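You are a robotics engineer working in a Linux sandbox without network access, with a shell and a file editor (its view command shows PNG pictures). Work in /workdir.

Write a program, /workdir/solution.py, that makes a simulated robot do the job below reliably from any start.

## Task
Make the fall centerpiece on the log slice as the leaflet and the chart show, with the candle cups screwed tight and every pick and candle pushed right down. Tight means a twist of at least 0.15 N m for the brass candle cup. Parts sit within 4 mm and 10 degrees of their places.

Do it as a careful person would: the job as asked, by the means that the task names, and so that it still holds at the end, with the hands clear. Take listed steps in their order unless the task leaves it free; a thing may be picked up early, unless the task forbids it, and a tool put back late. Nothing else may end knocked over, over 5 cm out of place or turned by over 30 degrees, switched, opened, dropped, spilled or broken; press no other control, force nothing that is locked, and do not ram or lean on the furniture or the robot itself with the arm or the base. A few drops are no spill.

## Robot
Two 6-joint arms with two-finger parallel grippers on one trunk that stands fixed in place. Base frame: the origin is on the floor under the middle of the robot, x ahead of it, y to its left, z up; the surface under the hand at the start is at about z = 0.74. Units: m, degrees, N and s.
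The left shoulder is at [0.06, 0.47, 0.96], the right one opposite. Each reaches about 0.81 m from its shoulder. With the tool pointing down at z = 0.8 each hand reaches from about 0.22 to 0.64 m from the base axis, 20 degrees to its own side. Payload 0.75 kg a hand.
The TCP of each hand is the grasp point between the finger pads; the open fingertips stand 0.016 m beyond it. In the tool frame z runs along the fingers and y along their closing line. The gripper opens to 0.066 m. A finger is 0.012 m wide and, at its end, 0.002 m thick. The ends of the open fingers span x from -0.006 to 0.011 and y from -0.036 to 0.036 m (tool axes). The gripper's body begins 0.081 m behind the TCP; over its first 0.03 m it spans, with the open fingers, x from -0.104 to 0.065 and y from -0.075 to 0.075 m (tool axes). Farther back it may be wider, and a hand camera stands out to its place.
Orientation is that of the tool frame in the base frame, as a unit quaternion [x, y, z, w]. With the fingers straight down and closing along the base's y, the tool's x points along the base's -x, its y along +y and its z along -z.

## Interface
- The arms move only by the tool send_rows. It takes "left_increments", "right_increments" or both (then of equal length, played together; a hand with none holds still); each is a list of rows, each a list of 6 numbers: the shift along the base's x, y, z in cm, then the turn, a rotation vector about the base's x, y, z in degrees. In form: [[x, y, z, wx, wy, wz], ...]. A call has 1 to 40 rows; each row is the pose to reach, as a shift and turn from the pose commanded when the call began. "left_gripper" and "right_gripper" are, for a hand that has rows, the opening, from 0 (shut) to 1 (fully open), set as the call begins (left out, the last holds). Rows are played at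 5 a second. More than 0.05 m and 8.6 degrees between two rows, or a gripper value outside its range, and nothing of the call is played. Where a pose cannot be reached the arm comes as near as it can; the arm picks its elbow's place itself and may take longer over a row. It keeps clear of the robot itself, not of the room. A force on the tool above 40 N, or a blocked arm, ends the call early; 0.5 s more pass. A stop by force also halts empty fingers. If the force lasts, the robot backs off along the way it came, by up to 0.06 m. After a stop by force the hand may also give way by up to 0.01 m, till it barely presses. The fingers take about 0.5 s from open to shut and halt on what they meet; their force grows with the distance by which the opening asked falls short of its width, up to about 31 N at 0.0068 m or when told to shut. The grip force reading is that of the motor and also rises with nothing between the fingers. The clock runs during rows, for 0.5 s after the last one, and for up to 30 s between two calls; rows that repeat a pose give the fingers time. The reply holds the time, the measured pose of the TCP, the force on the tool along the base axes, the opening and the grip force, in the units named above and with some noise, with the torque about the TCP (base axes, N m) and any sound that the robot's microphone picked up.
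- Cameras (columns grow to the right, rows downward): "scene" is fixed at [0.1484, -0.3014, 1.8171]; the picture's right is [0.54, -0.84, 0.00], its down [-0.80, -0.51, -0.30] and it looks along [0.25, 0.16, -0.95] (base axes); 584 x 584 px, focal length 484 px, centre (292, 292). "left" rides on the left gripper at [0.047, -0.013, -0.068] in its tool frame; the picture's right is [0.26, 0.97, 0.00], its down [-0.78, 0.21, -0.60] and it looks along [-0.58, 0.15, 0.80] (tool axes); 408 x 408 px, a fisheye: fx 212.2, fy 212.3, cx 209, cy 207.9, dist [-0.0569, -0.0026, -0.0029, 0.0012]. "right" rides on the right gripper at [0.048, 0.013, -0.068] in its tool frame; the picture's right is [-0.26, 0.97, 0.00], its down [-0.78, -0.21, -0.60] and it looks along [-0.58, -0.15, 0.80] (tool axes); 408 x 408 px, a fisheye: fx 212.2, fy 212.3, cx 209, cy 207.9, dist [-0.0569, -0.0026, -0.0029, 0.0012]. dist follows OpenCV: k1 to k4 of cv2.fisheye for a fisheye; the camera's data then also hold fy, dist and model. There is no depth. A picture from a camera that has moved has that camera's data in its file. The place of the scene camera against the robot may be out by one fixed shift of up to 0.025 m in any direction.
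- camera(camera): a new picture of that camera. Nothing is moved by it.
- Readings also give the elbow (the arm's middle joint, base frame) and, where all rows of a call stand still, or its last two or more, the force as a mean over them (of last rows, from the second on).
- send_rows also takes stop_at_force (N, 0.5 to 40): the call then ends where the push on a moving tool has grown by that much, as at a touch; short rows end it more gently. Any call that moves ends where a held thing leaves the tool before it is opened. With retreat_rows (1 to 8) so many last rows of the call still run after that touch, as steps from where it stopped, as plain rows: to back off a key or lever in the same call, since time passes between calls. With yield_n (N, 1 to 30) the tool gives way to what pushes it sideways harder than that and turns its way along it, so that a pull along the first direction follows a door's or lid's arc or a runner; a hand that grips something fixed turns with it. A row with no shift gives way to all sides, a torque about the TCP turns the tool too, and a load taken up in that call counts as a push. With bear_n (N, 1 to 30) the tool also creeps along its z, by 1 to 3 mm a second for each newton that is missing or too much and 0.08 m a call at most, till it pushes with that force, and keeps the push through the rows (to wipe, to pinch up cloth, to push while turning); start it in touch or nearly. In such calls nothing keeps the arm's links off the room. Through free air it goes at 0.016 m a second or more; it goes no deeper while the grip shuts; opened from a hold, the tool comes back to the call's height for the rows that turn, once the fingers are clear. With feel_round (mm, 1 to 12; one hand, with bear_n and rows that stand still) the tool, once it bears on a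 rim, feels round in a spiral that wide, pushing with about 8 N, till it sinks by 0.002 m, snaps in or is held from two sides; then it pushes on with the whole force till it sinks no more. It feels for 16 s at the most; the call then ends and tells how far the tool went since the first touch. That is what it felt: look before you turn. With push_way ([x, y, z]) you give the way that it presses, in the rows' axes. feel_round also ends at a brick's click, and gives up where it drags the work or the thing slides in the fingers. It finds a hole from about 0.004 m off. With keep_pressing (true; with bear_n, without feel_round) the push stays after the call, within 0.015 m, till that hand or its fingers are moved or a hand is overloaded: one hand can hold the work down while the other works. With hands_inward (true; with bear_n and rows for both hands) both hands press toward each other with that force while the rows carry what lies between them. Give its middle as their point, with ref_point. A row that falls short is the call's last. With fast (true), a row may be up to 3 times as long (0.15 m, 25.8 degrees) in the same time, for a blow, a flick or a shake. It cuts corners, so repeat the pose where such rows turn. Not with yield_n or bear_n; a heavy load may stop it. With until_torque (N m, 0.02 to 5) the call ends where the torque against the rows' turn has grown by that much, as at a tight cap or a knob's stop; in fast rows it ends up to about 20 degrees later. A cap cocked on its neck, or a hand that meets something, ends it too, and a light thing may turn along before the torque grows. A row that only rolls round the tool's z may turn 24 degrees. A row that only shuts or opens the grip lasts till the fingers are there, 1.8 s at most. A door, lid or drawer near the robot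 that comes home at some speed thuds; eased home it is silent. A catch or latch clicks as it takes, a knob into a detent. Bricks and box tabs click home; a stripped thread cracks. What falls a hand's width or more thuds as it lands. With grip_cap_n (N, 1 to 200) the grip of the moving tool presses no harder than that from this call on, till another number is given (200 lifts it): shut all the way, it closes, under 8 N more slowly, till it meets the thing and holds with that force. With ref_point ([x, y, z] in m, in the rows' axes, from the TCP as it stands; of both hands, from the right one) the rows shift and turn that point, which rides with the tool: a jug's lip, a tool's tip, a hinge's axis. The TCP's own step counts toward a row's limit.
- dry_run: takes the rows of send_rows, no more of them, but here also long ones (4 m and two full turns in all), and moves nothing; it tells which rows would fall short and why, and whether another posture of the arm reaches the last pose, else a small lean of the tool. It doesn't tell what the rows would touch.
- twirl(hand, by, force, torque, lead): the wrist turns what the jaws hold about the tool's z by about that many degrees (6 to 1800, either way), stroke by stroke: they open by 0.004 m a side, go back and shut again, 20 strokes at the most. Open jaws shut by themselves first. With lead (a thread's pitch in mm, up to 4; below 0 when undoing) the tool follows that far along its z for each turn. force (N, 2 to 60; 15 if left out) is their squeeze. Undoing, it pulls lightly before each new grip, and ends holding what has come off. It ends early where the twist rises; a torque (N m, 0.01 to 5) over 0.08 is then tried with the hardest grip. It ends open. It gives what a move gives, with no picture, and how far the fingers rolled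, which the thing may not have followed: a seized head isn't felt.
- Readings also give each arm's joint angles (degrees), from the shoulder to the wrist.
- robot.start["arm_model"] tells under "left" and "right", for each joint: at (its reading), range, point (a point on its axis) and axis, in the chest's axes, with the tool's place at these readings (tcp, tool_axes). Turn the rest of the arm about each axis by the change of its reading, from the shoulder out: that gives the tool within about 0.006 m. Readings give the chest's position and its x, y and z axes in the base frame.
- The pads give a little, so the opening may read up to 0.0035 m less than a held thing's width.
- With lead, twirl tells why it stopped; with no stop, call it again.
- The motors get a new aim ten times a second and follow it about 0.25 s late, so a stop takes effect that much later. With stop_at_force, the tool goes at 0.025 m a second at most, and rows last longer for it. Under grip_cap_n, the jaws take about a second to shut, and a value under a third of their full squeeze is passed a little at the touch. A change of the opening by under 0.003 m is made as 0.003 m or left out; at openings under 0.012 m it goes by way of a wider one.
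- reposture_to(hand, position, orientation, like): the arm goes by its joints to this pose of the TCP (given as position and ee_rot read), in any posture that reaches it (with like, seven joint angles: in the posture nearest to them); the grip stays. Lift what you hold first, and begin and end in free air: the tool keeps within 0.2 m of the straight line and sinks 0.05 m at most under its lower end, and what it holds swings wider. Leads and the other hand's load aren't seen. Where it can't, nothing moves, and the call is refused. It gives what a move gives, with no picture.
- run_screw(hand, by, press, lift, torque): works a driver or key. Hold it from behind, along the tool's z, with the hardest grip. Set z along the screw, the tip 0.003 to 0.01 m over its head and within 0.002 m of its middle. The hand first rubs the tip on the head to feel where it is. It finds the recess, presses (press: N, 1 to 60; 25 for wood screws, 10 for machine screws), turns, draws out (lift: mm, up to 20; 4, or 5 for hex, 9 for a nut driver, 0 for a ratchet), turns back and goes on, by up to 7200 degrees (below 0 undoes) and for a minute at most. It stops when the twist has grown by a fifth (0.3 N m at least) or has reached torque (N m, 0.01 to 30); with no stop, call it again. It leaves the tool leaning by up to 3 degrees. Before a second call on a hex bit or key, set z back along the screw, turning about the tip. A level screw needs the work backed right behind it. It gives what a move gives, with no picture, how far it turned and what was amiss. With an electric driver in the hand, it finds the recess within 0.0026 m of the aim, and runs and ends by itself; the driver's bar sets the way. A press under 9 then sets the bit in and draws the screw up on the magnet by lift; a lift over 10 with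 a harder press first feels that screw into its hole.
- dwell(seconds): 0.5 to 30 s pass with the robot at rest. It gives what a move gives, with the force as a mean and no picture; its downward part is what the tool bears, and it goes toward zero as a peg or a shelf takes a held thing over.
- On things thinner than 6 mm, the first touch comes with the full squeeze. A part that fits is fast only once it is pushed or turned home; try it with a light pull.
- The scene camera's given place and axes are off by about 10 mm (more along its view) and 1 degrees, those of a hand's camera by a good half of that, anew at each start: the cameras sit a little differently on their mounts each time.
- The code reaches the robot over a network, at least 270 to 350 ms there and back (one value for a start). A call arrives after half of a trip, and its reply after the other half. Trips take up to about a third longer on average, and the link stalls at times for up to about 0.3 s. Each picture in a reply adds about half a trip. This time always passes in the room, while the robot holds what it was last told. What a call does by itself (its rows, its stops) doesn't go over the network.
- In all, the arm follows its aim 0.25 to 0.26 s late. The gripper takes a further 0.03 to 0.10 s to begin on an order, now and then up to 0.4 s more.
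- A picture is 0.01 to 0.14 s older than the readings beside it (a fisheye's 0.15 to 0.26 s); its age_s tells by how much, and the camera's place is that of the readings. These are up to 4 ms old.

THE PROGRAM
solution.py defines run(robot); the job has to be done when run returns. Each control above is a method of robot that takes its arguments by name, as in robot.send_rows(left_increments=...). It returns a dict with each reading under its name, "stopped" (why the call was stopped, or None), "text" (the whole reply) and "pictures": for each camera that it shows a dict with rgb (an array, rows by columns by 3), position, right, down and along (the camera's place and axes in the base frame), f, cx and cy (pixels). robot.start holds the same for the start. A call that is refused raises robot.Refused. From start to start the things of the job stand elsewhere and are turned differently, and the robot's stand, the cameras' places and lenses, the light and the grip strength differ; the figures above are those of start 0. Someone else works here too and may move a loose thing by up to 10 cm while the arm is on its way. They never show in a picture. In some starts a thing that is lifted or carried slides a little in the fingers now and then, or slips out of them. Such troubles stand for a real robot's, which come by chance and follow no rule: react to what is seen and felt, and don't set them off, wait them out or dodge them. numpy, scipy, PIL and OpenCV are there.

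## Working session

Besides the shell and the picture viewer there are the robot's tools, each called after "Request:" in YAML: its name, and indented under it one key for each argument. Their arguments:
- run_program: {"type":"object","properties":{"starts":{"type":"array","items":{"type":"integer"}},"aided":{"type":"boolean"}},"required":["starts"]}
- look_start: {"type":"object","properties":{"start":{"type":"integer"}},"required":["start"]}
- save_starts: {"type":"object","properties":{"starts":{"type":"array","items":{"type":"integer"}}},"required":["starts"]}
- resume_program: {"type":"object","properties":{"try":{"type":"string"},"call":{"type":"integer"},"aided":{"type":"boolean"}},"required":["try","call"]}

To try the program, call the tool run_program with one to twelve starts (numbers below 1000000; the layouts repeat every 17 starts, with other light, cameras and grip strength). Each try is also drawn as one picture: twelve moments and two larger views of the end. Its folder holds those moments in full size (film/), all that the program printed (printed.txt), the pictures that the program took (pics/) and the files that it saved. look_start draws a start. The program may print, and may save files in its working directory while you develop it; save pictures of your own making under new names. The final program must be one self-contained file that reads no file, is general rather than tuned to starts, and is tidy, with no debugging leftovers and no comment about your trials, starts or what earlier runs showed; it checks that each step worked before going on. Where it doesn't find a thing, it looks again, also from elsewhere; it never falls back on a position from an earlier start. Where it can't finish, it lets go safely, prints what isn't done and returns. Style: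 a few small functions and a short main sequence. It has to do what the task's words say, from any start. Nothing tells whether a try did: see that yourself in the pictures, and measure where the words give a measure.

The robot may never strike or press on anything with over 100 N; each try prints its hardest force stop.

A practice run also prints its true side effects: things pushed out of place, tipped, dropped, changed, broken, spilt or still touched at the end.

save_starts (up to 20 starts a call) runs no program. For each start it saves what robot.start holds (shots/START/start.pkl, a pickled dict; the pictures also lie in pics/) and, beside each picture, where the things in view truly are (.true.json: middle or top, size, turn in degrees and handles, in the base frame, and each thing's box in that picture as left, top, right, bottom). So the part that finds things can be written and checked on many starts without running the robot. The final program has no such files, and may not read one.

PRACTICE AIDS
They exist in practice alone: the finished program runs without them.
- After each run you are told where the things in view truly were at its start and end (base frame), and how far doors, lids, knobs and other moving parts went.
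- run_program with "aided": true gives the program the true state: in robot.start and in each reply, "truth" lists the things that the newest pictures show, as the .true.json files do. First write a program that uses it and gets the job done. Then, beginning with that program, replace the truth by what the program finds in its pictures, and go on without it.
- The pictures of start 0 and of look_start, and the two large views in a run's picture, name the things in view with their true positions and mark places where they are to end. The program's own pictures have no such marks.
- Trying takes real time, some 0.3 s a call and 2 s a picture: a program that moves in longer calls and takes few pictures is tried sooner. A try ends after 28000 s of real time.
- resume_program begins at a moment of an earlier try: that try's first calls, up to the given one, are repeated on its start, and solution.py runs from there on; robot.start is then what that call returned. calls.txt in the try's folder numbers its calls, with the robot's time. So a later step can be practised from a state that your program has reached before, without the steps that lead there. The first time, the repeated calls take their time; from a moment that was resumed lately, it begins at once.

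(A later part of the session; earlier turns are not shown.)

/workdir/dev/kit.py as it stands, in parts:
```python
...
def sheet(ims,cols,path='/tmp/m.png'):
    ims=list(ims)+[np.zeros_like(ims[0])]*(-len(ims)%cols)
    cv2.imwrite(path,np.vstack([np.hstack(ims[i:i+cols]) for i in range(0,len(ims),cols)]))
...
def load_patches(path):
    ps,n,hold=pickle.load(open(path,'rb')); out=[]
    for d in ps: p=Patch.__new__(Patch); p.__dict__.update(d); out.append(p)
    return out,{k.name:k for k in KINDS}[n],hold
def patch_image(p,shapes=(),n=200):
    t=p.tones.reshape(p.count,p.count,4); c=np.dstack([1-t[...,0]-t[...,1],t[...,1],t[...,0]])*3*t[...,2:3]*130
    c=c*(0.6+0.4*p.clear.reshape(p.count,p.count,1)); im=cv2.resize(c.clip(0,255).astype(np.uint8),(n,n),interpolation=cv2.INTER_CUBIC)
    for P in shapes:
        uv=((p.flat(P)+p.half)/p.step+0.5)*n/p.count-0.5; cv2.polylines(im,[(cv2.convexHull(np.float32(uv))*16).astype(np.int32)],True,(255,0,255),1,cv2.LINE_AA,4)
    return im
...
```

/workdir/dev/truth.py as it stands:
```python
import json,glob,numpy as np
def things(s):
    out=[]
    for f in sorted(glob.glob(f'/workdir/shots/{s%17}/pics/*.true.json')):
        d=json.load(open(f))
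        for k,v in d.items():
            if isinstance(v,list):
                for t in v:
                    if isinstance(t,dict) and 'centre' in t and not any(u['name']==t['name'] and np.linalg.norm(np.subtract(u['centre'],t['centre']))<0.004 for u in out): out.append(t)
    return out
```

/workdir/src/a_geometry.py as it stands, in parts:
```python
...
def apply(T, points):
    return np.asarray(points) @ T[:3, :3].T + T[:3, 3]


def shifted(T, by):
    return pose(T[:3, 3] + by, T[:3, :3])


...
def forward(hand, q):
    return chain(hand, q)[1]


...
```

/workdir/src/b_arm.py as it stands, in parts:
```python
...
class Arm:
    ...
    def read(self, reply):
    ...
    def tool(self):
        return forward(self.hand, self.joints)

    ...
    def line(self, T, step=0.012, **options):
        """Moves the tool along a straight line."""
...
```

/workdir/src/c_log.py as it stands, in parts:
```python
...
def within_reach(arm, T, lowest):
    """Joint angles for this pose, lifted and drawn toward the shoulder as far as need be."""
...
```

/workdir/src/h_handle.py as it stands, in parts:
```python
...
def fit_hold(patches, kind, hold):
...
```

```bash
cd /workdir; cat src/g_plan.py src/h_handle.py src/i_insert.py
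```

```text
# ---------------------------------------------------- the table, and planning

LEANS = (-35, -25, -15, -7, 0, 7, 14, 21, 27, 32, 37, 42, 50, 60)
REGRIP, HALT, HOPELESS = 12, 12, 60  # costs, on a scale where a millimetre too near to something counts 1


class Seat:
    """Where a part belongs: its mouth in the log's frame, and how deep the part's tip goes in."""

    def __init__(self, kind, mouth, depth):
        self.kind, self.mouth, self.depth = kind, np.array(mouth), depth


class Scene:
    """What is known of the table: the log, the parts, their seats, and whatever else is in the way."""

    def __init__(self, log, parts, relief):
        self.log, self.parts = log, parts
        chart = (SIGN,) + 2 * (WHITE_ROSE, PUMPKIN, CONE, RED_ROSE, PUMPKIN, HYDRANGEA)
        self.seats = [Seat(kind, hole, 0.02) for kind, hole in zip(chart, HOLES)]
        self.seats += [Seat(CUP, stud + 0.007 * UP, 0.0035) for stud in STUDS]
        self.seats += [Seat(CANDLE, stud + 0.0335 * UP, 0.0225) for stud in STUDS]
        self.back = max([log[0, 3] + 0.18] + [part.centre[0] + 0.05 for part in parts])
        self.corner, self.step, heights = relief
        cells = self.corner[:2] + self.step * np.moveaxis(np.indices(heights.shape), 0, -1)
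        heights = np.where(norm(cells - log[:2, 3]) < 0.185, TABLE_Z, ndimage.grey_erosion(heights, 3))
        for part in parts:
            in_rack = part.tilt < 10 and apply(part.T, part.kind.tip)[2] > TABLE_Z + 0.009
            near = norm(cells - part.centre[:2]) < (0.055 if in_rack else 0.04)
            heights[near] = np.minimum(heights[near], RACK_Z if in_rack else TABLE_Z)
        free = TABLE_Z + self.step * np.arange(40) > (heights - 1.0 * (heights < TABLE_Z + 0.008))[..., None]
        self.room = np.float32(self.step * (ndimage.distance_transform_edt(free) - ndimage.distance_transform_edt(~free)))

    def seated(self, seat, spin=90):
        """The pose of a part in its seat."""
        return self.log @ pose(seat.mouth + (seat.kind.tip[2] - seat.depth) * UP, hand_turn(spin))

    def move_log(self, log):
        for part in self.parts:
            if part.seat:
                part.T = log @ inverse(self.log) @ part.T
        self.log = log

    def clearance(self, points, skip=None):
        """How far each set of points (the last axis but one) stays from everything."""
        x, z = points[..., 0], points[..., 2]
        cell = np.clip(np.rint((points - self.corner) / self.step).astype(int), 0, np.array(self.room.shape) - 1)
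        gaps = [z - TABLE_Z + 0.005, self.room[cell[..., 0], cell[..., 1], cell[..., 2]] + 0.002,
                np.maximum(z - LOG_Z + 0.005, norm(points[..., :2] - self.log[:2, 3]) - LOG_RADIUS),
                np.maximum(self.back + 0.47 * (z - TABLE_Z) - x, z - 1.0)]
        gap = np.min(gaps, 0)
        for part in self.parts:
            near = norm(points - part.centre) < 0.1
            if part is not skip and near.any():
                for shape in (part.kind.head, part.kind.foot):
                    gap[near] = np.minimum(gap[near], distance_to(shape, part.T, points[near]))
        return gap.min(-1)


def finger_points(opening):
    cuts = ((14, 7, 2), (8, 9, 4), (0, 10, 10), (-10, 14, 15), (-20, 18, 20), (-32, 22, 25), (-45, 27, 28), (-62, 28, 28))
    return np.vstack([block((-x, 0, x), side * (opening / 2 + np.array([0, t])), z) for z, x, t in cuts for side in (-1, 1)])


@lru_cache(maxsize=None)
def hand_points(*openings):
    """Points on the hand, in the tool's frame, with the fingers at these openings in mm."""
    rail = block((-22, 0, 22), np.linspace(-78, 78, 10), (-100, -78))
    cameras = block((30, 48, 65), np.linspace(-32, 32, 5), (-100, -85, -70))
    mount = block(np.linspace(-115, -40, 5), (-30, -10, 10, 30), (-140, -98))
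    wrist = solid(*[(z, 40) for z in (-125, -160, -200)])[::2]
    return np.vstack([finger_points(opening) for opening in openings] + [rail, cameras, mount, wrist])


def opening_for(kind, hold, spare=0):
    """The opening, in mm, that a part held so takes up, and some to spare."""
    return min(round(1000 * np.ptp(apply(hold, kind.head)[:, 1])) + spare, 66)


def awkwardness(arm, T, rise):
    """The cost of a posture from which the hand has to rise; infinite beyond reach."""
    q = reach(arm.hand, T)
    if q is None or reach(arm.hand, shifted(T, rise * UP)) is None:
        return np.inf
    lean = angle(T[:3, 2], -UP)
    strain = np.maximum(0, [40, 32, -100] - np.degrees([q[2], q[4], -abs(q[3])])) @ [0.1, 0.3, 0.1]
    return strain + 0.1 * lean + 0.01 * max(0, lean - 25) ** 2


def crowding(gap):
    """The cost of coming this near to something."""
    return np.maximum(0, 9 - 1000 * gap) + 4 * np.maximum(0, 2 - 1000 * gap)


def pose_costs(scene, arm, part, poses, holds, spare, rise):
    """The cost of each pose for a hand that holds the part so, or opens round it."""
    costs = np.array([awkwardness(arm, T, rise) for T in poses])
    fit = np.flatnonzero(np.isfinite(costs))
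    if len(fit):
        points = [apply(poses[i], hand_points(*(opening_for(part.kind, holds[i], s) for s in (spare, 0)))) for i in fit]
        costs[fit] += crowding(scene.clearance(np.array(points), part))
    return costs


def gap_round(kind, hold, opening):
    """How near the hand comes to a part as it slides over it."""
    points = np.vstack([hand_points(opening) - back * hold[:3, 2] for back in (0, 0.01)])
    return min(distance_to(shape, hold, points).min() for shape in (kind.head, kind.foot))


def grasps(scene, arm, part):
    """Ways to grip a part where it is, the best first: (cost, the tool's pose)."""
    kind = part.kind
    first = heading_of(part.T[:3, 0] if part.tilt < 8 else part.axis)
    poses = [pose(part.centre + 0.003 * UP * kind.is_pick, hand_turn(first + heading, lean))
             for heading in range(0, 360, 90 if kind is SIGN else 15) for lean in LEANS]
    holds = [inverse(T) @ part.T for T in poses]
    costs = pose_costs(scene, arm, part, poses, holds, 18, 0.04)
    for i in np.flatnonzero(costs < HOPELESS):
        costs[i] += (20 if kind.is_pick else 600) * holds[i][1, 2] ** 2
        costs[i] += crowding(gap_round(kind, holds[i], opening_for(kind, holds[i], 18)) + 0.004)
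        costs[i] += 10 * sum(angle(poses[i][:3, 0], bad[:3, 0]) < 25 for bad in part.bad_grasps)
    return [(costs[i], poses[i]) for i in np.argsort(costs) if costs[i] < HOPELESS]


def placing(scene, arm, part, hold, seat):
    """The best way to seat a part that is held so: (cost, the tool's pose)."""
    poses = [scene.seated(seat, spin) @ inverse(hold) for spin in ([90] if part.kind is SIGN else range(0, 360, 10))]
    costs = pose_costs(scene, arm, part, poses, [hold] * len(poses), 8, seat.depth + 0.02)
    return costs.min(), poses[costs.argmin()]


def upright_holds(kind):
    return [inverse(pose([0, 0, -0.003 * kind.is_pick], rot_z(spin) @ rot_y(-np.radians(lean))))
            for lean in LEANS for spin in ((0, np.pi) if kind is SIGN else (0,))]


def best_hold(scene, arm, part, seat):
    """The hold from which a part is best seated: (cost, hold)."""
    return min(((placing(scene, arm, part, hold, seat)[0], hold) for hold in upright_holds(part.kind)),
               key=lambda option: option[0])


def plan_move(scene, arm, part, seat):
    """The best grasp for taking a part to a seat with one arm, regripped on the way if need be: (cost, pose)."""
    options = grasps(scene, arm, part)
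    if not options:
        return np.inf, None
    least = best_hold(scene, arm, part, seat)[0]
    best, known = (options[0][0] + least + REGRIP + HOPELESS * (part.kind in (CUP, CANDLE)), options[0][1]), {}
    for cost, T in options:
        if cost + least >= best[0]:
            break
        hold = inverse(T) @ part.T
        key = tuple(np.rint(20 * hold[:3, 1:3] if part.kind is SIGN else 20 * hold[:3, 2]).ravel())
        if key not in known:
            known[key] = placing(scene, arm, part, hold, seat)[0]
        if cost + known[key] < best[0]:
            best = (cost + known[key], T)
    return best


def halts(scene, seat):
    """Free places on the log where one hand can leave a part for the other."""
    if seat.kind is CUP:
        return [Seat(CUP, point, 0.0) for point in ring(0.09, [-90, -45, 0, 45, 90])]
    alike = [s for s in scene.seats if s.kind is seat.kind or s.kind.is_pick and seat.kind.is_pick]
    return [Seat(seat.kind, s.mouth, s.depth) for s in alike if s is not seat
            and all(norm(part.centre - scene.seated(s)[:3, 3]) > 0.03 for part in scene.parts if part.kind is not CUP)]


def plan(scene, arms, part, seat):
    """Which arm takes a part next, by what grasp and where to: to its seat, or to a halt on the way."""
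    options = [plan_move(scene, arm, part, seat) + (arm, seat) for arm in arms]
    near, far = sorted(arms, key=lambda arm: norm(part.centre - shoulder(arm.hand)))
    if min(option[0] for option in options) > HALT:
        def remoteness(halt):
            return max(norm(scene.seated(halt)[:3, 3] - shoulder(arm.hand)) for arm in arms)

        for halt in sorted(halts(scene, seat), key=remoteness)[:3]:
            cost, grasp = plan_move(scene, near, part, halt)
            now, part.T = part.T, scene.seated(halt)
            onward = min(plan_move(scene, arm, part, seat)[0] for arm in (far, near))
            part.T = now
            options.append((cost + HALT + onward, grasp, near, halt))
    cost, grasp, arm, goal = min(options, key=lambda option: option[0])
    if cost > 2 * HOPELESS:
        raise Trouble("no way to take the %s to its place" % part.kind.name)
    note("plan", part.kind.name, arm.hand, "halt" * (goal is not seat), np.round([o[0] for o in options], 1))
    return arm, grasp, goal
# ------------------------------------------------- taking and holding parts

STATION = np.array([0.33, 0.0, 1.04])


def travel(scene, arm, T, load=(), **options):
    """Goes up, over and down to a pose; `load`: points of what the hand holds, in the tool's frame."""
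    cloud = np.vstack([hand_points(round(1000 * arm.width)), np.reshape(load, (-1, 3))])
    top = height = max(apply(part.T, part.kind.head)[:, 2].max() for part in scene.parts) + 0.02

    def raised(T):
        return within_reach(arm, T, T[2, 3] + height - apply(T, cloud)[:, 2].min())

    for _ in range(4):
        start, end = raised(arm.tool), raised(T)
        if start is None or end is None:
            raise Trouble("the way is out of reach")
        dip = top - min(apply(forward(arm.hand, q), cloud)[:, 2].min() for q in np.linspace(start, end, 12))
        if dip < 0.005:
            break
        height += dip
    moved = np.abs(start - arm.joints).max() < 0.01 or arm.line(forward(arm.hand, start), step=0.02)
    if not (moved and arm.swing(end, **options) and arm.line(T, step=0.015, rest=3)):
        raise Trouble("the arm was stopped on its way")


def still_there(part, view):
    """Checks a part's place against one more picture, and takes over a small change."""
    kind = part.kind
    hidden = solid((50, 12), (79, 12)) if kind is CANDLE else None
    T, likeness = fit_solids([Patch(view, part.centre, 0.07 if kind is CANDLE else 0.045)],
                             [(kind.colour, kind.head, hidden)], part.T)
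    sight = unit(T[:3, 3] - view.T[:3, 3])
    change = T[:3, 3] - part.centre
    change -= sight * change[2] / sight[2]
    note("  there: likeness %.2f change" % likeness, (1000 * change).round(1))
    if likeness < 0.45 or norm(change) > 0.008:
        return False
    part.T = shifted(part.T, change)
    return True


def take(scene, arm, part, grasp):
    """Grips a part and lifts it out; gives its pose in the tool's frame."""
    kind, hold = part.kind, inverse(grasp) @ part.T
    above = forward(arm.hand, within_reach(arm, grasp, grasp[2, 3] + 0.075))
    travel(scene, arm, above, opening=opening_for(kind, hold, 18) / 1000)
    if not still_there(part, arm.look()):
        raise Trouble("the %s is not where it was" % kind.name)
    grasp = part.T @ inverse(hold)
    arm.line(shifted(grasp, 0.04 * UP))
    if not arm.line(shifted(grasp, 0.008 * UP), step=0.006, stop_at_force=12) or \
            arm.lower(np.zeros(3), grasp[:3, 3], force=8) > grasp[2, 3] + 0.004:
        part.bad_grasps.append(grasp)
        raise Trouble("the fingers met something beside the %s" % kind.name)
    hold = inverse(arm.tool) @ part.T
    st(arm, "  at part")
    arm.grip(0, kind.squeeze)
    st(arm, "  gripped")
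    arm.line(shifted(arm.tool, 0.035 * UP), step=0.005)
    st(arm, "  lifted")
    if not holding(arm, kind):
        part.bad_grasps.append(grasp)
        raise Trouble("the %s was not caught" % kind.name)
    part.seat = None
    return hold


def holding(arm, kind):
    return arm.width > (0.002 if kind is SIGN else 0.008)


def facing(arm, point, lean=55):
    """The pose at a point from which a hand points at the other one."""
    return pose(point, hand_turn(-90 * SIDE[arm.hand], lean))


def measure(scene, arm, kind, hold):
    """Shows a held part to the other hand's camera from all round; gives its pose in the tool's frame."""
    foot = apply(hold, kind.tip - [0, 0, 0.01])
    places = []
    for roll in np.radians([-140, -70, 0, 70, 140]):
        R = facing(arm, STATION)[:3, :3]
        R = R @ rot_z(roll - backward(arm.hand, facing(arm, STATION))[5])
        places.append(pose(STATION - R @ foot, R))
    places = places[::-1] if arm.joints[5] > 0 else places
    travel(scene, arm, places[0], apply(hold, kind.body))
    watcher = arm.other
    watcher.swing(backward(watcher.hand, facing(watcher, STATION) @ pose([-0.02, 0, -0.075])), opening=0.066, grip_cap_n=200)
    patches = []
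    for T in places:
        arm.swing(backward(arm.hand, T), rest=3)
        patches.append(Patch(watcher.look(), foot, 0.055 if kind is CANDLE else 0.036, arm.tool, 72))
    keep(patches, kind, hold)
    if not holding(arm, kind):
        raise Trouble("the %s slipped out of the fingers" % kind.name)
    return fit_hold(patches, kind, hold)


def fit_hold(patches, kind, hold):
    hidden, turns = None, (5, 5, 0)
    if kind.is_pick:
        ways = directions(3000)
        way, _ = stem_direction(patches, kind, hold[:3, 3], ways[angle(ways, hold[:3, 2]) < 60])
        hold, turns = pointed(hold, way), (15, 15, 0)
        hidden = np.vstack([1.1 * kind.head, solid((1000 * kind.tip[2] - 19, 9))])
    if kind is CANDLE:
        hidden = solid((0, 13), (25, 13))
    shape = kind.body if kind is CUP else kind.foot
    hold, likeness = fit_solids(patches, [(kind.foot_colour, shape, hidden)], hold, turns, (0.003, 0.0015, 0.0008),
                                shift=0.005, slack=0.002)
    note("  hold: likeness %.2f centre" % likeness, (1000 * hold[:3, 3]).round(1), "tip", (1000 * apply(hold, kind.tip)).round(1), "axis", hold[:3, 2].round(3))
    if likeness < 0.4:
        raise Trouble("the %s could not be made out in the hand" % kind.name)
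    return hold
# ------------------------------------------------------------- seating parts

POKES = np.vstack([np.zeros(3), ring(0.002, [0, 180, 60, 240, 120, 300])])


def sight_holes(scene, view, point):
    """Corrects the log's pose by the holes in a picture, chiefly by those near a point."""
    spots = apply(inverse(scene.log), view.on_level(dark_spots(view.rgb), LOG_Z))
    gaps = cdist(HOLES, spots) if len(spots) else np.ones((len(HOLES), 1))
    seen = gaps.min(1) < 0.01
    if not seen.any():
        return False
    holes, spots = HOLES[seen], spots[gaps.argmin(1)[seen]]
    trust = 1 / (0.0003 + 0.01 * norm(holes - point))[:, None]
    x = least_squares(lambda x: np.r_[(trust * (holes @ rot_z(x[2]).T + np.r_[x[:2], 0] - spots)).ravel(), x * [100, 100, 30]],
                      np.zeros(3), loss="soft_l1").x
    note("  holes", np.flatnonzero(seen), (1000 * x).round(1))
    scene.move_log(scene.log @ pose(np.r_[x[:2], 0], rot_z(x[2])))
    return True


def sight_seat(scene, arm, part, hold, seat):
    view = arm.look()
    if seat.kind is not CANDLE:
        return sight_holes(scene, view, seat.mouth)
    cup = scene.log @ pose(seat.mouth * [1, 1, 0] + CUP.tip[2] * UP, hand_turn(0))
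    candle = apply(inverse(cup) @ arm.tool @ hold, 1.1 * CANDLE.body)
    T, likeness = fit_solids([Patch(view, cup[:3, 3], 0.035, count=64)], [("gold", CUP.head, candle)], cup,
                             shift=(0.005, 0.005, 0), edges=(0.003, 0.001))
    note("  cup", likeness, 1000 * (T - cup)[:3, 3])
    if likeness > 0.4:
        scene.move_log(shifted(scene.log, T[:3, 3] - cup[:3, 3]))
    return likeness > 0.4


def enter(arm, tip, mouth, depth):
    """Lets the tip down into a mouth, feeling round for it if it misses."""
    for offset in POKES:
        low = arm.lower(tip, mouth + offset - depth * UP)
        st(arm, "  poke %s" % (1000 * (apply(arm.tool, tip) - mouth)).round(1))
        if low < mouth[2] - depth + 0.002:
            return True
        arm.line(shifted(arm.tool, (mouth[2] + 0.007 - low) * UP), step=0.004)
    return False


def seat_part(scene, arm, part, hold, seat):
    """Puts a held part into its seat and pushes it down; the fingers stay shut."""
    kind, tip = part.kind, apply(hold, part.kind.tip)
    in_log = inverse(scene.log) @ placing(scene, arm, part, hold, seat)[1]
    T = scene.log @ in_log
    above = shifted(T, (seat.depth + 0.04) * UP - 0.022 * unit(T[:3, 0] * [1, 1, 0]) * (hold[0, 2] < 0.3))
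    travel(scene, arm, forward(arm.hand, within_reach(arm, above, 0)), apply(hold, kind.body))
    if not sight_seat(scene, arm, part, hold, seat):
        raise Trouble("the place for the %s is not to be seen" % kind.name)
    T, mouth = scene.log @ in_log, apply(scene.log, seat.mouth)
    arm.line(shifted(T, (seat.depth + 0.02) * UP))
    arm.line(shifted(T, (seat.depth + 0.01) * UP), step=0.005)
    if not enter(arm, tip, mouth, min(seat.depth, 0.007)):
        raise Trouble("the %s did not find its hole" % kind.name)
    bottom = np.r_[apply(arm.tool, tip)[:2], mouth[2] - seat.depth - 0.004]
    low = arm.lower(tip, bottom, force=9)
    st(arm, "  pushed %s" % (1000 * (apply(arm.tool, tip) - mouth)).round(1))
    if low > mouth[2] - seat.depth + 0.003:
        raise Trouble("the %s did not go right down" % kind.name)
    part.T, part.seat = scene.seated(seat), seat


def let_go(arm, kind, hold):
    arm.grip(opening_for(kind, hold, 8) / 1000)
    arm.line(shifted(arm.tool, 0.04 * UP), step=0.006)
```

```bash
cd /workdir; cat dev/kit.py solution.py; ls runs
```

```text
"""development glue: loads the source parts, records every call"""
import glob,pickle,time,numpy as np
np.set_printoptions(precision=4,suppress=True,linewidth=170)
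NOTE=[None]
def note(*a):
    if NOTE[0] is None: print(*a)
    else: print(*a,file=NOTE[0],flush=True)
for _f in sorted(glob.glob('/workdir/src/*.py')): exec(compile(open(_f).read(),_f,'exec'))
class Tap:
    def __init__(s,robot):
        s._r=robot; s.start=robot.start; s.Refused=robot.Refused; s.n=0; s.log=[]; s.truth=robot.start.get('truth'); NOTE[0]=open('notes.txt','w')
    def __getattr__(s,name):
        def f(**k):
            r=getattr(s._r,name)(**k); s.n+=name!='dry_run' or 1
            if r.get('stopped'): note('   [%d stopped: %s]'%(s.n,r['stopped']))
            s.log.append((name,k,{a:b for a,b in r.items()})); 
            if r.get('truth'): s.truth=r['truth']
            return r
        return f
    def save(s): pickle.dump((s.start,s.log),open('log.pkl','wb'))
def make_arms(robot):
    L,R=Arm(robot,'left'),Arm(robot,'right'); L.other,R.other=R,L; return L,R
def extra(r):
    return ' | '.join(l for l in r['text'].split('\n') if not l.startswith(('left_','right_','chest','time_s','left joints','right joints')))
def resume(robot,path):
    robot=Tap(robot); L,R=make_arms(robot); s=pickle.load(open(path,'rb')); L.model,R.model=s[:2]
    return robot,L,R,s[2]
def snap(arm,name):
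    v=arm.look(); cv2.imwrite(name+'.png',v.rgb[...,::-1]); return v
def st(arm,tag='',pt=(0,0,0)):
    note(tag,'p',(apply(arm.tool,pt)*1e3).round(1),'tilt %.1f'%angle(arm.tool[:3,2],-UP),'F',arm.force,'Tq',arm.reply[arm.hand+'_ft_torque'],'w',arm.width,arm.reply[arm.hand+'_grip_force'],extra(arm.reply))
def save_views(views,path):
    pickle.dump([dict(hand=v.arm.hand,white=v.arm.white,hands=v.hands,q=v.q,rgb=v.rgb,focal=v.focal,centre=v.centre,dist=v.dist,tool=v.tool,T=v.T,told=v.told) for v in views],open(path,'wb'))
def load_views(path):
    import types
    out=[]; arms={}
    for d in pickle.load(open(path,'rb')):
        v=View.__new__(View); v.__dict__.update(d); out.append(v)
        v.arm=arms.setdefault(d['hand'],types.SimpleNamespace(hand=d['hand'],white=d.get('white')))
        if 'hands' not in d: v.hands=[(v.tool,0.066)]
    for a in arms.values():
        if a.white is None: a.white=table_grey([v for v in out if v.arm is a])
    return out
def ortho(v,x0,x1,y0,y1,z,res=0.001):
    xs=np.arange(x1,x0,-res); ys=np.arange(y1,y0,-res)
    P=np.zeros((len(xs),len(ys),3)); P[...,0]=xs[:,None]; P[...,1]=ys[None]; P[...,2]=z
    px=v.project(P).astype(np.float32)
    return cv2.remap(v.rgb,px[...,0],px[...,1],cv2.INTER_CUBIC)[...,::-1].copy()
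def crop(v,p,half=0.04,n=300,up=UP):
    d=unit(p-v.T[:3,3]); a=np.cross(d,up)
    if norm(a)<0.2: a=np.cross(d,[1,0,0])
    a=unit(a); b=np.cross(d,a); s=np.linspace(-half,half,n)
    P=p+s[None,:,None]*a+s[:,None,None]*b
    px=v.project(P).astype(np.float32)
    return cv2.remap(v.rgb,px[...,0],px[...,1],cv2.INTER_CUBIC)[...,::-1].copy()
def sheet(ims,cols,path='/tmp/m.png'):
    ims=list(ims)+[np.zeros_like(ims[0])]*(-len(ims)%cols)
    cv2.imwrite(path,np.vstack([np.hstack(ims[i:i+cols]) for i in range(0,len(ims),cols)]))
KK=np.array([73,285,244,40,70,8.])
def cmdq(arm,q,n=3,**o):
    A,B=forward(arm.hand,arm.aim),forward(arm.hand,q); row=np.r_[100*(B[:3,3]-A[:3,3]),np.degrees(turn_vector(B[:3,:3]@A[:3,:3].T))]
    r=arm.rows([row/2]+[row]*n,**o); arm.aim=q; return r
def tru(robot,name,near):
    c=[t for t in robot.truth if name in t['name']]
    if not c: return None
    t=min(c,key=lambda t:norm(np.array(t['centre'])-near))
    return t if norm(np.array(t['centre'])-near)<0.05 else None
def trus(robot,name,near):
    t=tru(robot,name,near); return None if t is None else (t['centre'],t['tilt'],t['foot_top_z'])
SURVEYS=sorted(glob.glob('/workdir/runs/024_start*'))+['/workdir/runs/023_start%d'%i for i in (0,1,2,7)]
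def run_truth(run):
    import os
    if os.path.exists(run+'/truth.pkl'): return pickle.load(open(run+'/truth.pkl','rb'))
    start,lg=pickle.load(open(run+'/log.pkl','rb')); out=[]
    for r in [start]+[c[2] for c in lg]:
        for t in r.get('truth') or []:
            if not any(u['name']==t['name'] and norm(np.subtract(u['centre'],t['centre']))<0.01 for u in out): out.append(t)
    pickle.dump(out,open(run+'/truth.pkl','wb')); return out
KEPT=[]
def keep(patches,kind,hold):
    KEPT.append(1); pickle.dump(([p.__dict__ for p in patches],kind.name,hold),open('patch%02d.pkl'%len(KEPT),'wb'))
def load_patches(path):
    ps,n,hold=pickle.load(open(path,'rb')); out=[]
    for d in ps: p=Patch.__new__(Patch); p.__dict__.update(d); out.append(p)
    return out,{k.name:k for k in KINDS}[n],hold
def patch_image(p,shapes=(),n=200):
    t=p.tones.reshape(p.count,p.count,4); c=np.dstack([1-t[...,0]-t[...,1],t[...,1],t[...,0]])*3*t[...,2:3]*130
    c=c*(0.6+0.4*p.clear.reshape(p.count,p.count,1)); im=cv2.resize(c.clip(0,255).astype(np.uint8),(n,n),interpolation=cv2.INTER_CUBIC)
    for P in shapes:
        uv=((p.flat(P)+p.half)/p.step+0.5)*n/p.count-0.5; cv2.polylines(im,[(cv2.convexHull(np.float32(uv))*16).astype(np.int32)],True,(255,0,255),1,cv2.LINE_AA,4)
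    return im
def resume_scene(robot,run):
    robot,L,R,log=resume(robot,run+'/state.pkl'); vs=load_views(run+'/views.pkl')
    for a in (L,R): a.white=[v for v in vs if v.arm.hand==a.hand][0].arm.white
    K={k.name:k for k in KINDS}; ps,r=pickle.load(open(run+'/parts.pkl','rb'))
    return robot,L,R,Scene(log,[Part(K[n],T,l) for n,T,l in ps],r)
import sys,re,traceback; sys.path.insert(0,'/workdir/dev')
from kit import *
def run(robot):
    robot,L,R,sc=resume_scene(robot,'/workdir/runs/024_start15')
    try:
        for kind,n in ((SIGN,0),(PUMPKIN,0),(WHITE_ROSE,0),(HYDRANGEA,0),(CONE,1),(CUP,0)):
            seat=sorted([s for s in sc.seats if s.kind is kind],key=lambda s:s.mouth[1])[n]; part=sorted([p for p in sc.parts if p.kind is kind],key=lambda p:p.centre[1])[n]
            arm,g,goal=plan(sc,[R,L],part,seat)
            hold=take(sc,arm,part,g); note('  pre',(1e3*hold[:3,3]).round(1),hold[:3,2].round(3))
            hold=measure(sc,arm,kind,hold); park(arm.other)
            seat_part(sc,arm,part,hold,goal); let_go(arm,kind,hold); arm.look(); note('  TRUE',trus(robot,kind.name.split()[-1],part.centre),part.centre); park(arm); note('CALL',robot.n)
    except Exception: note(traceback.format_exc())
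    finally: robot.save()
002_start14
003_start0
004_start0
004_start4
004_start7
005_start0
005_start7
006_start0
007_start0
008_start0
009_start0
010_start0
011_start0
012_start0
013_start0
014_start0
015_start0
016_start0
017_start0
018_start0
019_start0
020_start0
021_start0
022_start0
023_start0
023_start1
023_start10
023_start13
023_start15
023_start2
023_start4
023_start7
023_start8
024_start10
024_start13
024_start15
024_start4
024_start8
024_start9
025_start15
```

```bash
cd /workdir; cat runs/025_start15/notes.txt; ls runs/025_start15 runs/025_start15/*/ | head -60; cat /tmp/t5.py /tmp/t6.py; ls shots start0/pics
```

```text
plan sign left  [inf 1.4]
  there: likeness 0.74 change [-3.   1.3  0. ]
  at part p [513.7 224.4 796.8] tilt 6.5 F [-0.4 -0.1  0.5] Tq [0.0, 0.05, 0.01] w 0.0245 0.0 
  gripped p [518.8 226.4 797.2] tilt 6.8 F [ 5.9 -2.2  2.8] Tq [-0.02, -0.1, 0.03] w 0.005 24.0 
  lifted p [514.5 228.7 818.9] tilt 6.1 F [ 1.5 -0.6 -1.8] Tq [-0.02, -0.03, -0.02] w 0.005 24.4 
  pre [ 1.6 -3.1 -3.8] [-0.113 -0.018  0.993]
   slack -2.5 mm
  hold: likeness 0.64 centre [ 4.5 -1.2  1.9] tip [ 2.1  0.  42.9] axis [-0.058  0.029  0.998]
  holes [ 1 10 11] [ 0.2 -1.   0.2]
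  poke [ 0.4 -1.2 -7. ] p [315.8 -54.3 815.7] tilt 4.0 F [-0.2 -1.1  1.8] Tq [-0.07, -0.01, -0.02] w 0.005 23.7 
  pushed [  0.9  -1.5 -23.1] p [316.3 -54.5 799.5] tilt 4.2 F [-2.4  5.5  9.2] Tq [0.04, 0.06, 0.04] w 0.005 23.7 
  TRUE ([0.317, -0.059, 0.786], 0, [0.752, 0.819]) [ 0.3162 -0.0581  0.801 ]
Traceback (most recent call last):
  File "solution.py", line 11, in run
    seat_part(sc,arm,part,hold,goal); let_go(arm,kind,hold); arm.look(); note('  TRUE',trus(robot,kind.name.split()[-1],part.centre),part.centre); park(arm); note('CALL',robot.n)
                                                                                                                                                   ~~~~^^^^^
  File "/workdir/src/c_log.py", line 84, in park
    arm.line(shifted(arm.tool, UP * max(0, 0.97 - arm.tool[2, 3])), step=0.02)
    ~~~~~~~~^^^^^^^^^^^^^^^^^^^^^^^^^^^^^^^^^^^^^^^^^^^^^^^^^^^^^^^^^^^^^^^^^^
  File "/workdir/src/b_arm.py", line 138, in line
    raise Trouble("the way is out of reach")
kit.Trouble: the way is out of reach

runs/025_start15:
calls.txt
film
film.png
log.pkl
notes.txt
patch01.pkl
pics
printed.txt
solution.py

runs/025_start15/film/:
00_0s.png
01_21s.png
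02_47s.png
03_79s.png
04_108s.png
05_132s.png
06_159s.png
07_189s.png
08_223s.png
09_281s.png
10_332s.png
11_372s.png

runs/025_start15/pics/:
170_left.json
170_left.png
181_right.json
181_right.png
184_right.json
184_right.png
186_right.json
186_right.png
188_right.json
188_right.png
190_right.json
190_right.png
198_left.json
198_left.png
226_left.json
226_left.png
import sys; sys.path.insert(0,'/workdir/dev')
from kit import *
KEY={'pumpkin':'pumpkin','red rose':'red rose','white rose':'white rose','hydrangea':'hydr','pine cone':'cone','sign':'sign','candle cup':'cup','candle':'taper'}
ims=[]
for run in [SURVEYS[int(a)] for a in sys.argv[1:]]:
    vs=load_views(run+'/views.pkl'); log=pickle.load(open(run+'/state.pkl','rb'))[2]; th=run_truth(run); t=time.time()
    off=np.r_[log[:2,3]-[t for t in th if 'log' in t['name']][0]['centre'][:2],0]
    line=[]; allp=[]
    for k in KINDS:
        o=[]
        for n,p in enumerate(spot_parts(vs,log,k)):
            m=[t for t in th if KEY[k.name] in t['name'] and norm((t['centre']-p.centre)[:2])<0.025]
            d=(p.centre-log[:3,3])*1e3
            if n<k.count: allp.append((k.name,p.T,p.likeness))
            o.append(('!' if n>=k.count else '')+'%d'%(100*p.likeness)+((' t%d/%d'%(p.tilt,m[0]['tilt']) if p.tilt>6 or m[0]['tilt']>6 else '') if m else '' if k in(CUP,CANDLE) and n<3 else '@%d,%d,%d'%tuple(d)))
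        line.append(k.name[:4]+' '+','.join(o)+(' MISSING' if len(o)<k.count else ''))
    r=relief(vs,log); pickle.dump((allp,r),open(run+'/parts.pkl','wb'))
    print(run[-7:],'%.0fs'%(time.time()-t),(off*1e3).round(),' | '.join(line))
    ims.append(cv2.resize(cv2.applyColorMap(((r[2]-0.74)/0.11*255).astype(np.uint8),cv2.COLORMAP_TURBO)[::-1,::-1],None,fx=2,fy=2,interpolation=cv2.INTER_NEAREST))
sheet(ims[:6],2)
import sys,types; sys.path.insert(0,'/workdir/dev')
from kit import *
import kit; kit.NOTE[0]=open('/dev/null','w')
K={k.name:k for k in KINDS}
arms=[types.SimpleNamespace(hand=h) for h in ('right','left')]
for run in [SURVEYS[int(a)] for a in sys.argv[1:]]:
    log=pickle.load(open(run+'/state.pkl','rb'))[2]; ps,r=pickle.load(open(run+'/parts.pkl','rb')); t=time.time()
    sc=Scene(log,[Part(K[n],T,l) for n,T,l in ps],r); out=[]
    for kind in (CUP,SIGN,PUMPKIN,RED_ROSE,WHITE_ROSE,HYDRANGEA,CONE,CANDLE):
        seats=sorted([s for s in sc.seats if s.kind is kind],key=lambda s:s.mouth[1]); parts=sorted([p for p in sc.parts if p.kind is kind],key=lambda p:p.centre[1])
        for seat,part in sorted(zip(seats,parts),key=lambda sp:(-round(sp[0].mouth[0],3),sp[0].mouth[1])):
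            o=kind.name[:3]+':'
            for n in range(3):
                try: arm,g,goal=plan(sc,arms,part,seat)
                except Trouble: o+='FAIL'; break
                hold=inverse(g)@part.T; gc=[c for c,T in grasps(sc,arm,part) if np.allclose(T,g)][0]; pc,T=placing(sc,arm,part,hold,goal); bc,bh=best_hold(sc,arm,part,goal); rg=pc>bc+REGRIP
                if rg: pc,T=placing(sc,arm,part,bh,goal)
                o+='%s%d(%d)%s%d(%d)'%(arm.hand[0].upper(),round(angle(g[:3,2],-UP)),gc,'~' if rg else '-',round(angle(T[:3,2],-UP)),pc)
                part.T=sc.seated(goal)
                if goal is seat: break
            out.append(o)
    print(run[-7:],'%.0fs'%(time.time()-t),' '.join(out))
shots:
0
1
10
11
12
13
14
15
16
2
3
4
5
6
7
8
9

start0/pics:
000_left.json
000_left.png
000_right.json
000_right.png
000_scene.json
000_scene.png
```

View /workdir/start0/pics/000_scene.png

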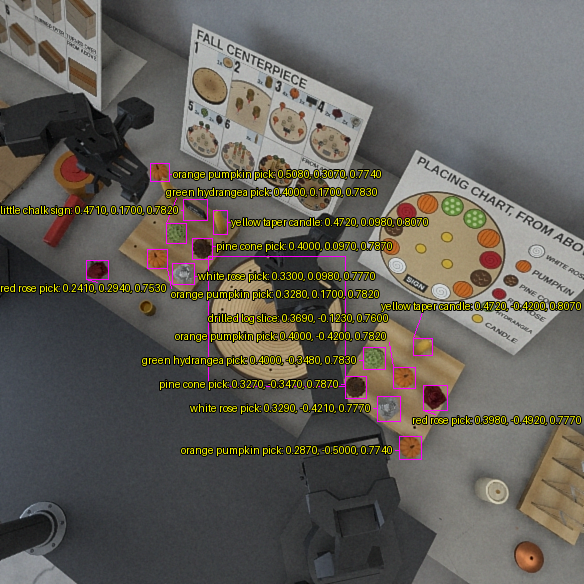

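```bash
cd /workdir; python3 - <<'E'
import re
p='src/c_log.py'; s=open(p).read()
s=s.replace('''    arm.line(shifted(arm.tool, UP * max(0, 0.97 - arm.tool[2, 3])), step=0.02)
''','''    risen = within_reach(arm, arm.tool, 0.97)
    if arm.tool[2, 3] < 0.96 and risen is not None:
        arm.line(forward(arm.hand, risen), step=0.02)
''')
open(p,'w').write(s)
E
```

```text
(no output)
```

Request:
resume_program:
  try: "024_start15"
  call: 138
  aided: true

```text
start 15: the program ran to its end; ended at 384 s after 56 calls; force stops 0; side effects: none; picture: runs/026_start15/film.png
truly, at the start (base frame, m): drilled log slice middle [0.436, -0.062, 0.76], turned -91.0 degrees; green hydrangea pick middle [0.45, -0.298, 0.783], turned -90.0 degrees; orange pumpkin pick middle [0.45, -0.37, 0.782], turned -43.0 degrees; red rose pick middle [0.442, -0.547, 0.753], turned -51.0 degrees; pine cone pick middle [0.347, -0.286, 0.779], turned -109.0 degrees; orange pumpkin pick middle [0.237, -0.497, 0.774], turned -150.0 degrees; white rose pick middle [0.379, -0.371, 0.777], turned 145.0 degrees; white rose pick middle [0.38, 0.148, 0.777], turned -168.0 degrees; orange pumpkin pick middle [0.438, 0.424, 0.762], turned 63.0 degrees; pine cone pick middle [0.451, 0.147, 0.787], turned -74.0 degrees; red rose pick middle [0.334, 0.336, 0.753], turned -5.0 degrees; orange pumpkin pick middle [0.378, 0.22, 0.782], turned 20.0 degrees; green hydrangea pick middle [0.45, 0.22, 0.783], turned 67.0 degrees; little chalk sign middle [0.521, 0.22, 0.782], turned -90.0 degrees; yellow taper candle middle [0.522, -0.37, 0.807], turned -90.0 degrees; yellow taper candle middle [0.522, 0.148, 0.807], turned -90.0 degrees
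truly, at the end (base frame, m): drilled log slice middle [0.436, -0.062, 0.76], turned -91.0 degrees; green hydrangea pick middle [0.45, -0.298, 0.783], turned -90.0 degrees; orange pumpkin pick middle [0.45, -0.37, 0.782], turned -43.0 degrees; red rose pick middle [0.442, -0.547, 0.753], turned -51.0 degrees; pine cone pick middle [0.347, -0.286, 0.779], turned -109.0 degrees; orange pumpkin pick middle [0.258, -0.573, 0.764], turned 74.0 degrees; white rose pick middle [0.379, -0.371, 0.777], turned 145.0 degrees; white rose pick middle [0.38, 0.148, 0.777], turned -168.0 degrees; orange pumpkin pick middle [0.438, 0.424, 0.762], turned 63.0 degrees; pine cone pick middle [0.451, 0.147, 0.787], turned -74.0 degrees; red rose pick middle [0.334, 0.336, 0.753], turned -5.0 degrees; orange pumpkin pick middle [0.378, 0.22, 0.782], turned 20.0 degrees; green hydrangea pick middle [0.45, 0.22, 0.783], turned 67.0 degrees; little chalk sign middle [0.315, -0.059, 0.786], turned -91.0 degrees; yellow taper candle middle [0.522, -0.37, 0.807], turned -90.0 degrees; yellow taper candle middle [0.522, 0.148, 0.807], turned -90.0 degrees
```

```bash
cd /workdir; cat runs/026_start15/notes.txt; tail -5 runs/026_start15/calls.txt | cut -c1-200; ls runs/026_start15/pics
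```

```text
plan sign left  [inf 1.4]
  there: likeness 0.69 change [-2.8  1.3  0. ]
  at part p [514.1 224.  797.9] tilt 6.4 F [-0.6  0.   0.7] Tq [-0.01, 0.05, 0.01] w 0.0245 0.0 
  gripped p [518.6 225.5 797.8] tilt 6.8 F [ 5.1 -2.   3.7] Tq [-0.03, -0.11, -0.01] w 0.005 24.0 
  lifted p [515.1 227.7 819.6] tilt 6.1 F [ 2.1 -1.  -1.8] Tq [0.0, -0.05, -0.04] w 0.005 24.4 
  pre [ 1.  -2.8 -2.7] [-0.11  -0.015  0.994]
   slack -2.6 mm
  hold: likeness 0.64 centre [ 3.  -1.2  2.7] tip [ 1.5 -0.  43.7] axis [-0.036  0.03   0.999]
  holes [ 1 10 11] [ 0.3 -0.9  0.1]
  poke [ 0.6 -1.4 -6.7] p [315.9 -55.8 816.9] tilt 3.0 F [ 0.6 -3.   1.2] Tq [-0.03, -0.02, -0.03] w 0.005 24.0 
  pushed [  1.   -1.9 -23. ] p [316.2 -56.1 800.6] tilt 3.2 F [ 0.2 -1.2 12.2] Tq [0.07, 0.16, -0.04] w 0.005 23.9 
  TRUE ([0.317, -0.059, 0.786], 0, [0.752, 0.819]) [ 0.3163 -0.058   0.801 ]
CALL 53
plan pumpkin right  [1.4 inf]
  there: likeness 0.00 change [ 0. -0.  0.]
Traceback (most recent call last):
  File "solution.py", line 9, in run
    hold=take(sc,arm,part,g); note('  pre',(1e3*hold[:3,3]).round(1),hold[:3,2].round(3))
  File "/workdir/src/h_handle.py", line 49, in take
    raise Trouble("the %s is not where it was" % kind.name)
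kit.Trouble: the pumpkin is not where it was

190 372.0 s send_rows
191 379.0 s send_rows
192 381.9 s send_rows
193 383.8 s send_rows
194 384.2 s camera
170_left.json
170_left.png
182_right.json
182_right.png
184_right.json
184_right.png
186_right.json
186_right.png
189_right.json
189_right.png
191_right.json
191_right.png
197_left.json
197_left.png
224_left.json
224_left.png
230_right.json
230_right.png
```

```bash
cd /workdir; (python3 /tmp/t6.py 0 1 2 3 4 > /tmp/o1.txt &  python3 /tmp/t6.py 5 6 7 8 9 > /tmp/o2.txt; wait); cat /tmp/o1.txt /tmp/o2.txt; python3 - <<'E'
import sys; sys.path.insert(0,'/workdir/dev')
from truth import things
for s in range(17):
    th=things(s)
    print(s,[(t['name'].replace(' pick','').split()[-1][:4],t['tilt'],[round(c,2) for c in t['centre'][:2]]) for t in th if t.get('tilt',0)>20 and 'pick' in t['name']])
E
```

```text
start10 12s can:R7(6)-7(0) can:R0(0)-0(0) can:L21(2)-21(2) sig:L25(3)-25(2) pum:R7(0)-7(0) pum:L32(4)-32(4) pum:R0(2)-0(0) pum:L21(10)-21(2) red:R0(7)~0(0) red:L14(1)-14(2) whi:R0(0)-0(0) whi:L0(0)-0(0) hyd:R21(2)-21(2) hyd:L7(0)-7(0)R32(5)-32(19) pin:R7(11)~0(0) pin:L7(0)-7(0) can:L42(7)-42(7) can:R0(0)-0(0) can:L21(2)-21(2)
start13 14s can:R0(0)-0(0) can:R7(0)-7(0) can:R0(0)-0(0) sig:L15(3)~37(5) pum:R0(0)-0(0) pum:R32(7)-32(4) pum:R0(0)-0(0) pum:L15(1)-15(1) red:R7(0)~0(0) red:L0(0)~27(3) whi:R0(0)-0(0) whi:R14(1)-14(1) hyd:R0(0)-0(0) hyd:L21(2)-21(2)R0(0)-0(0) pin:R0(0)-0(0) pin:L21(2)-21(2) can:R50(11)-50(11) can:R0(0)-0(0) can:L42(7)-42(7)
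start15 15s can:R0(0)-0(0) can:R7(0)-7(0) can:L7(0)-7(0) sig:L7(0)-7(0) pum:R0(0)-0(0) pum:L21(2)-21(2) pum:R7(0)-7(0) pum:L15(5)~0(0) red:R0(2)~0(0) red:L7(2)~7(0) whi:R0(0)-0(0) whi:L0(0)-0(0) hyd:R14(1)-14(1) hyd:L35(4)-35(4) pin:R0(0)-0(0) pin:L0(0)-0(0) can:L32(3)-32(3) can:R0(0)-0(0) can:L14(1)-14(1)
_start4 14s can:R0(0)-0(0) can:R0(0)-0(0) can:R21(2)-21(2) sig:L21(5)~25(2) pum:R0(2)-0(0) pum:L25(11)~42(7) pum:R0(0)-0(0) pum:L7(2)-7(0) red:R0(16)~0(0) red:L37(7)-35(7) whi:R0(0)-0(0) whi:L14(1)-14(1) hyd:R7(0)-7(0) hyd:L14(1)-14(1)R15(1)-15(1) pin:R0(0)-0(0) pin:L14(1)-14(1) can:L32(3)-32(3)R0(0)-0(0) can:R0(0)-0(0) can:L32(3)-32(3)
_start8 14s can:R21(6)-21(2) can:R0(0)-0(0) can:L15(1)-15(2) sig:L15(1)-15(1) pum:R0(0)~0(0) pum:L27(2)-27(4) pum:R0(0)-0(0) pum:L7(0)-7(0) red:R0(2)~0(0) red:L0(16)~14(1) whi:R0(0)-0(0) whi:L0(0)-0(0) hyd:R14(1)-14(1) hyd:L0(0)-0(0)R21(2)-21(5) pin:R0(0)-0(0) pin:L0(0)-0(0) can:L42(7)-42(7) can:R0(0)-0(0) can:L21(2)-21(2)
_start9 11s can:R21(2)-21(2) can:R0(1)-0(0) can:L7(0)-7(0) sig:L7(0)-7(0) pum:R14(1)-14(1) pum:L25(2)-25(3) pum:R0(0)-0(0) pum:L0(0)-0(0) red:R7(7)~0(0) red:L0(0)~7(1) whi:R0(0)-0(0) whi:L0(0)-0(0) hyd:R27(2)-27(4) hyd:L42(7)-42(13) pin:R0(0)-0(0) pin:L0(0)-0(0) can:L32(3)-32(3) can:R7(0)-7(0) can:L14(1)-14(1)
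_start0 13s can:R7(1)-7(0) can:R15(1)-15(1) can:R15(1)-15(1) sig:L7(0)-7(1) pum:R0(0)-0(0) pum:L21(2)-21(2) pum:R0(1)-0(0) pum:L0(0)-0(0) red:R0(0)-0(0) red:L21(5)~7(0) whi:R0(0)-0(0) whi:L0(0)-0(0) hyd:R0(0)-0(0) hyd:L0(0)-0(0)R0(0)-0(0) pin:R0(0)-0(0) pin:L0(0)-0(0) can:L32(3)-32(3) can:R0(0)-0(0) can:L14(1)-14(1)
_start1 12s can:R7(0)-7(0) can:R0(0)-0(0) can:L21(2)-21(2) sig:L25(4)-25(2) pum:R7(2)-7(0) pum:L32(4)-32(4) pum:R0(0)-0(0) pum:L0(0)-0(0) red:R0(8)~0(0) red:L37(5)-40(8) whi:R0(0)-0(0) whi:L0(0)-0(0) hyd:R21(2)-21(2) hyd:L7(0)-7(0)R32(5)-32(25) pin:R27(8)~0(0) pin:L7(0)-7(0) can:L42(7)-42(7) can:R0(0)-0(0) can:L21(2)-21(2)
_start2 18s can:R14(1)-14(1) can:R14(2)-14(1) can:R7(0)-7(0) sig:L25(3)-25(2) pum:R0(2)-0(0) pum:L7(0)-7(0) pum:R7(4)~0(0) pum:L0(0)-0(0) red:R0(1)~0(0) red:L7(2)~0(0) whi:R0(0)-0(0) whi:L0(0)-0(0) hyd:R0(0)-0(0) hyd:L25(2)-25(2) pin:R0(0)-0(0) pin:L0(0)-0(0) can:L25(2)-25(2) can:R0(0)-0(0) can:L14(1)-14(1)
_start7 11s can:R21(2)-21(2) can:R0(0)-0(0) can:L0(0)-0(0) sig:L7(0)-7(0) pum:R14(1)-14(1) pum:L0(0)-0(0) pum:R7(0)~0(0) pum:L0(0)-0(0) red:R21(4)-22(3) red:L0(0)-0(0) whi:R0(0)-0(0) whi:L0(0)-0(0) hyd:R27(2)-27(3) hyd:L14(1)-14(1) pin:R0(0)-0(0) pin:L0(0)-0(0) can:L7(0)-7(0) can:R7(0)-7(0) can:L0(0)-0(0)
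0 [('rose', 64, [0.24, 0.29])]
1 [('rose', 64, [0.59, -0.5]), ('cone', 95, [0.35, -0.21]), ('rose', 67, [0.34, 0.29])]
2 [('rose', 64, [0.4, -0.57]), ('pump', 62, [0.25, -0.52]), ('rose', 64, [0.23, 0.25])]
3 [('rose', 64, [0.31, 0.33])]
4 [('rose', 64, [0.59, -0.56]), ('rose', 64, [0.39, 0.23]), ('pump', 62, [0.43, 0.19])]
5 [('rose', 67, [0.21, 0.39])]
6 [('rose', 67, [0.42, -0.45])]
7 [('rose', 30, [0.55, -0.39]), ('pump', 125, [0.35, -0.52])]
8 [('rose', 67, [0.56, -0.53]), ('pump', 125, [0.36, -0.33]), ('rose', 66, [0.41, 0.35])]
9 [('rose', 67, [0.61, -0.45]), ('rose', 67, [0.4, 0.38])]
10 [('rose', 67, [0.62, -0.54]), ('cone', 124, [0.43, -0.23])]
11 [('rose', 64, [0.45, -0.52]), ('pump', 62, [0.32, -0.46]), ('rose', 64, [0.28, 0.37])]
12 [('rose', 67, [0.59, -0.45]), ('rose', 61, [0.46, 0.4])]
13 [('rose', 67, [0.51, -0.67]), ('rose', 64, [0.36, 0.27])]
14 [('rose', 67, [0.61, -0.57]), ('rose', 67, [0.36, 0.34])]
15 [('rose', 64, [0.44, -0.55]), ('pump', 97, [0.44, 0.42]), ('rose', 67, [0.33, 0.34])]
16 [('pump', 66, [0.51, 0.36]), ('rose', 67, [0.4, 0.34])]
```

```bash
cd /workdir; cat > /tmp/pv.py <<'E'
import sys; sys.path.insert(0,'/workdir/dev')
from kit import *
ims=[]
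for f in sys.argv[1:]:
    ps,k,h=load_patches(f)
    try: h2=fit_hold(ps,k,h)
    except Trouble as e: print(e); h2=h
    ims+=[patch_image(p,[apply(h2,k.foot),apply(h2,k.head)],220) for p in ps]
sheet(ims,5)
E
python3 /tmp/pv.py runs/025_start15/patch01.pkl runs/026_start15/patch01.pkl; python3 - <<'E'
import sys; sys.path.insert(0,'/workdir/dev')
from truth import things
for t in things(15):
    if any(k in t['name'] for k in ('sign','taper')): print(t)
E
```

```text
   slack -2.5 mm
  hold: likeness 0.64 centre [ 4.5 -1.2  1.9] tip [ 2.1  0.  42.9] axis [-0.058  0.029  0.998]
   slack -2.6 mm
  hold: likeness 0.64 centre [ 3.  -1.2  2.7] tip [ 1.5 -0.  43.7] axis [-0.036  0.03   0.999]
{'name': 'little chalk sign', 'centre': [0.521, 0.22, 0.782], 'size': [0.058, 0.006, 0.067], 'yaw': -90.0, 'tilt': 2, 'foot_top_z': [0.748, 0.815], 'box': [156, 207, 192, 230]}
{'name': 'yellow taper candle', 'centre': [0.522, -0.37, 0.807], 'size': [0.021, 0.021, 0.119], 'yaw': -90.0, 'tilt': 0, 'foot_top_z': [0.748, 0.867], 'box': [-9, 152, -3, 163]}
{'name': 'yellow taper candle', 'centre': [0.522, 0.148, 0.807], 'size': [0.021, 0.021, 0.119], 'yaw': -90.0, 'tilt': 0, 'foot_top_z': [0.748, 0.867], 'box': [120, 195, 146, 235]}
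```

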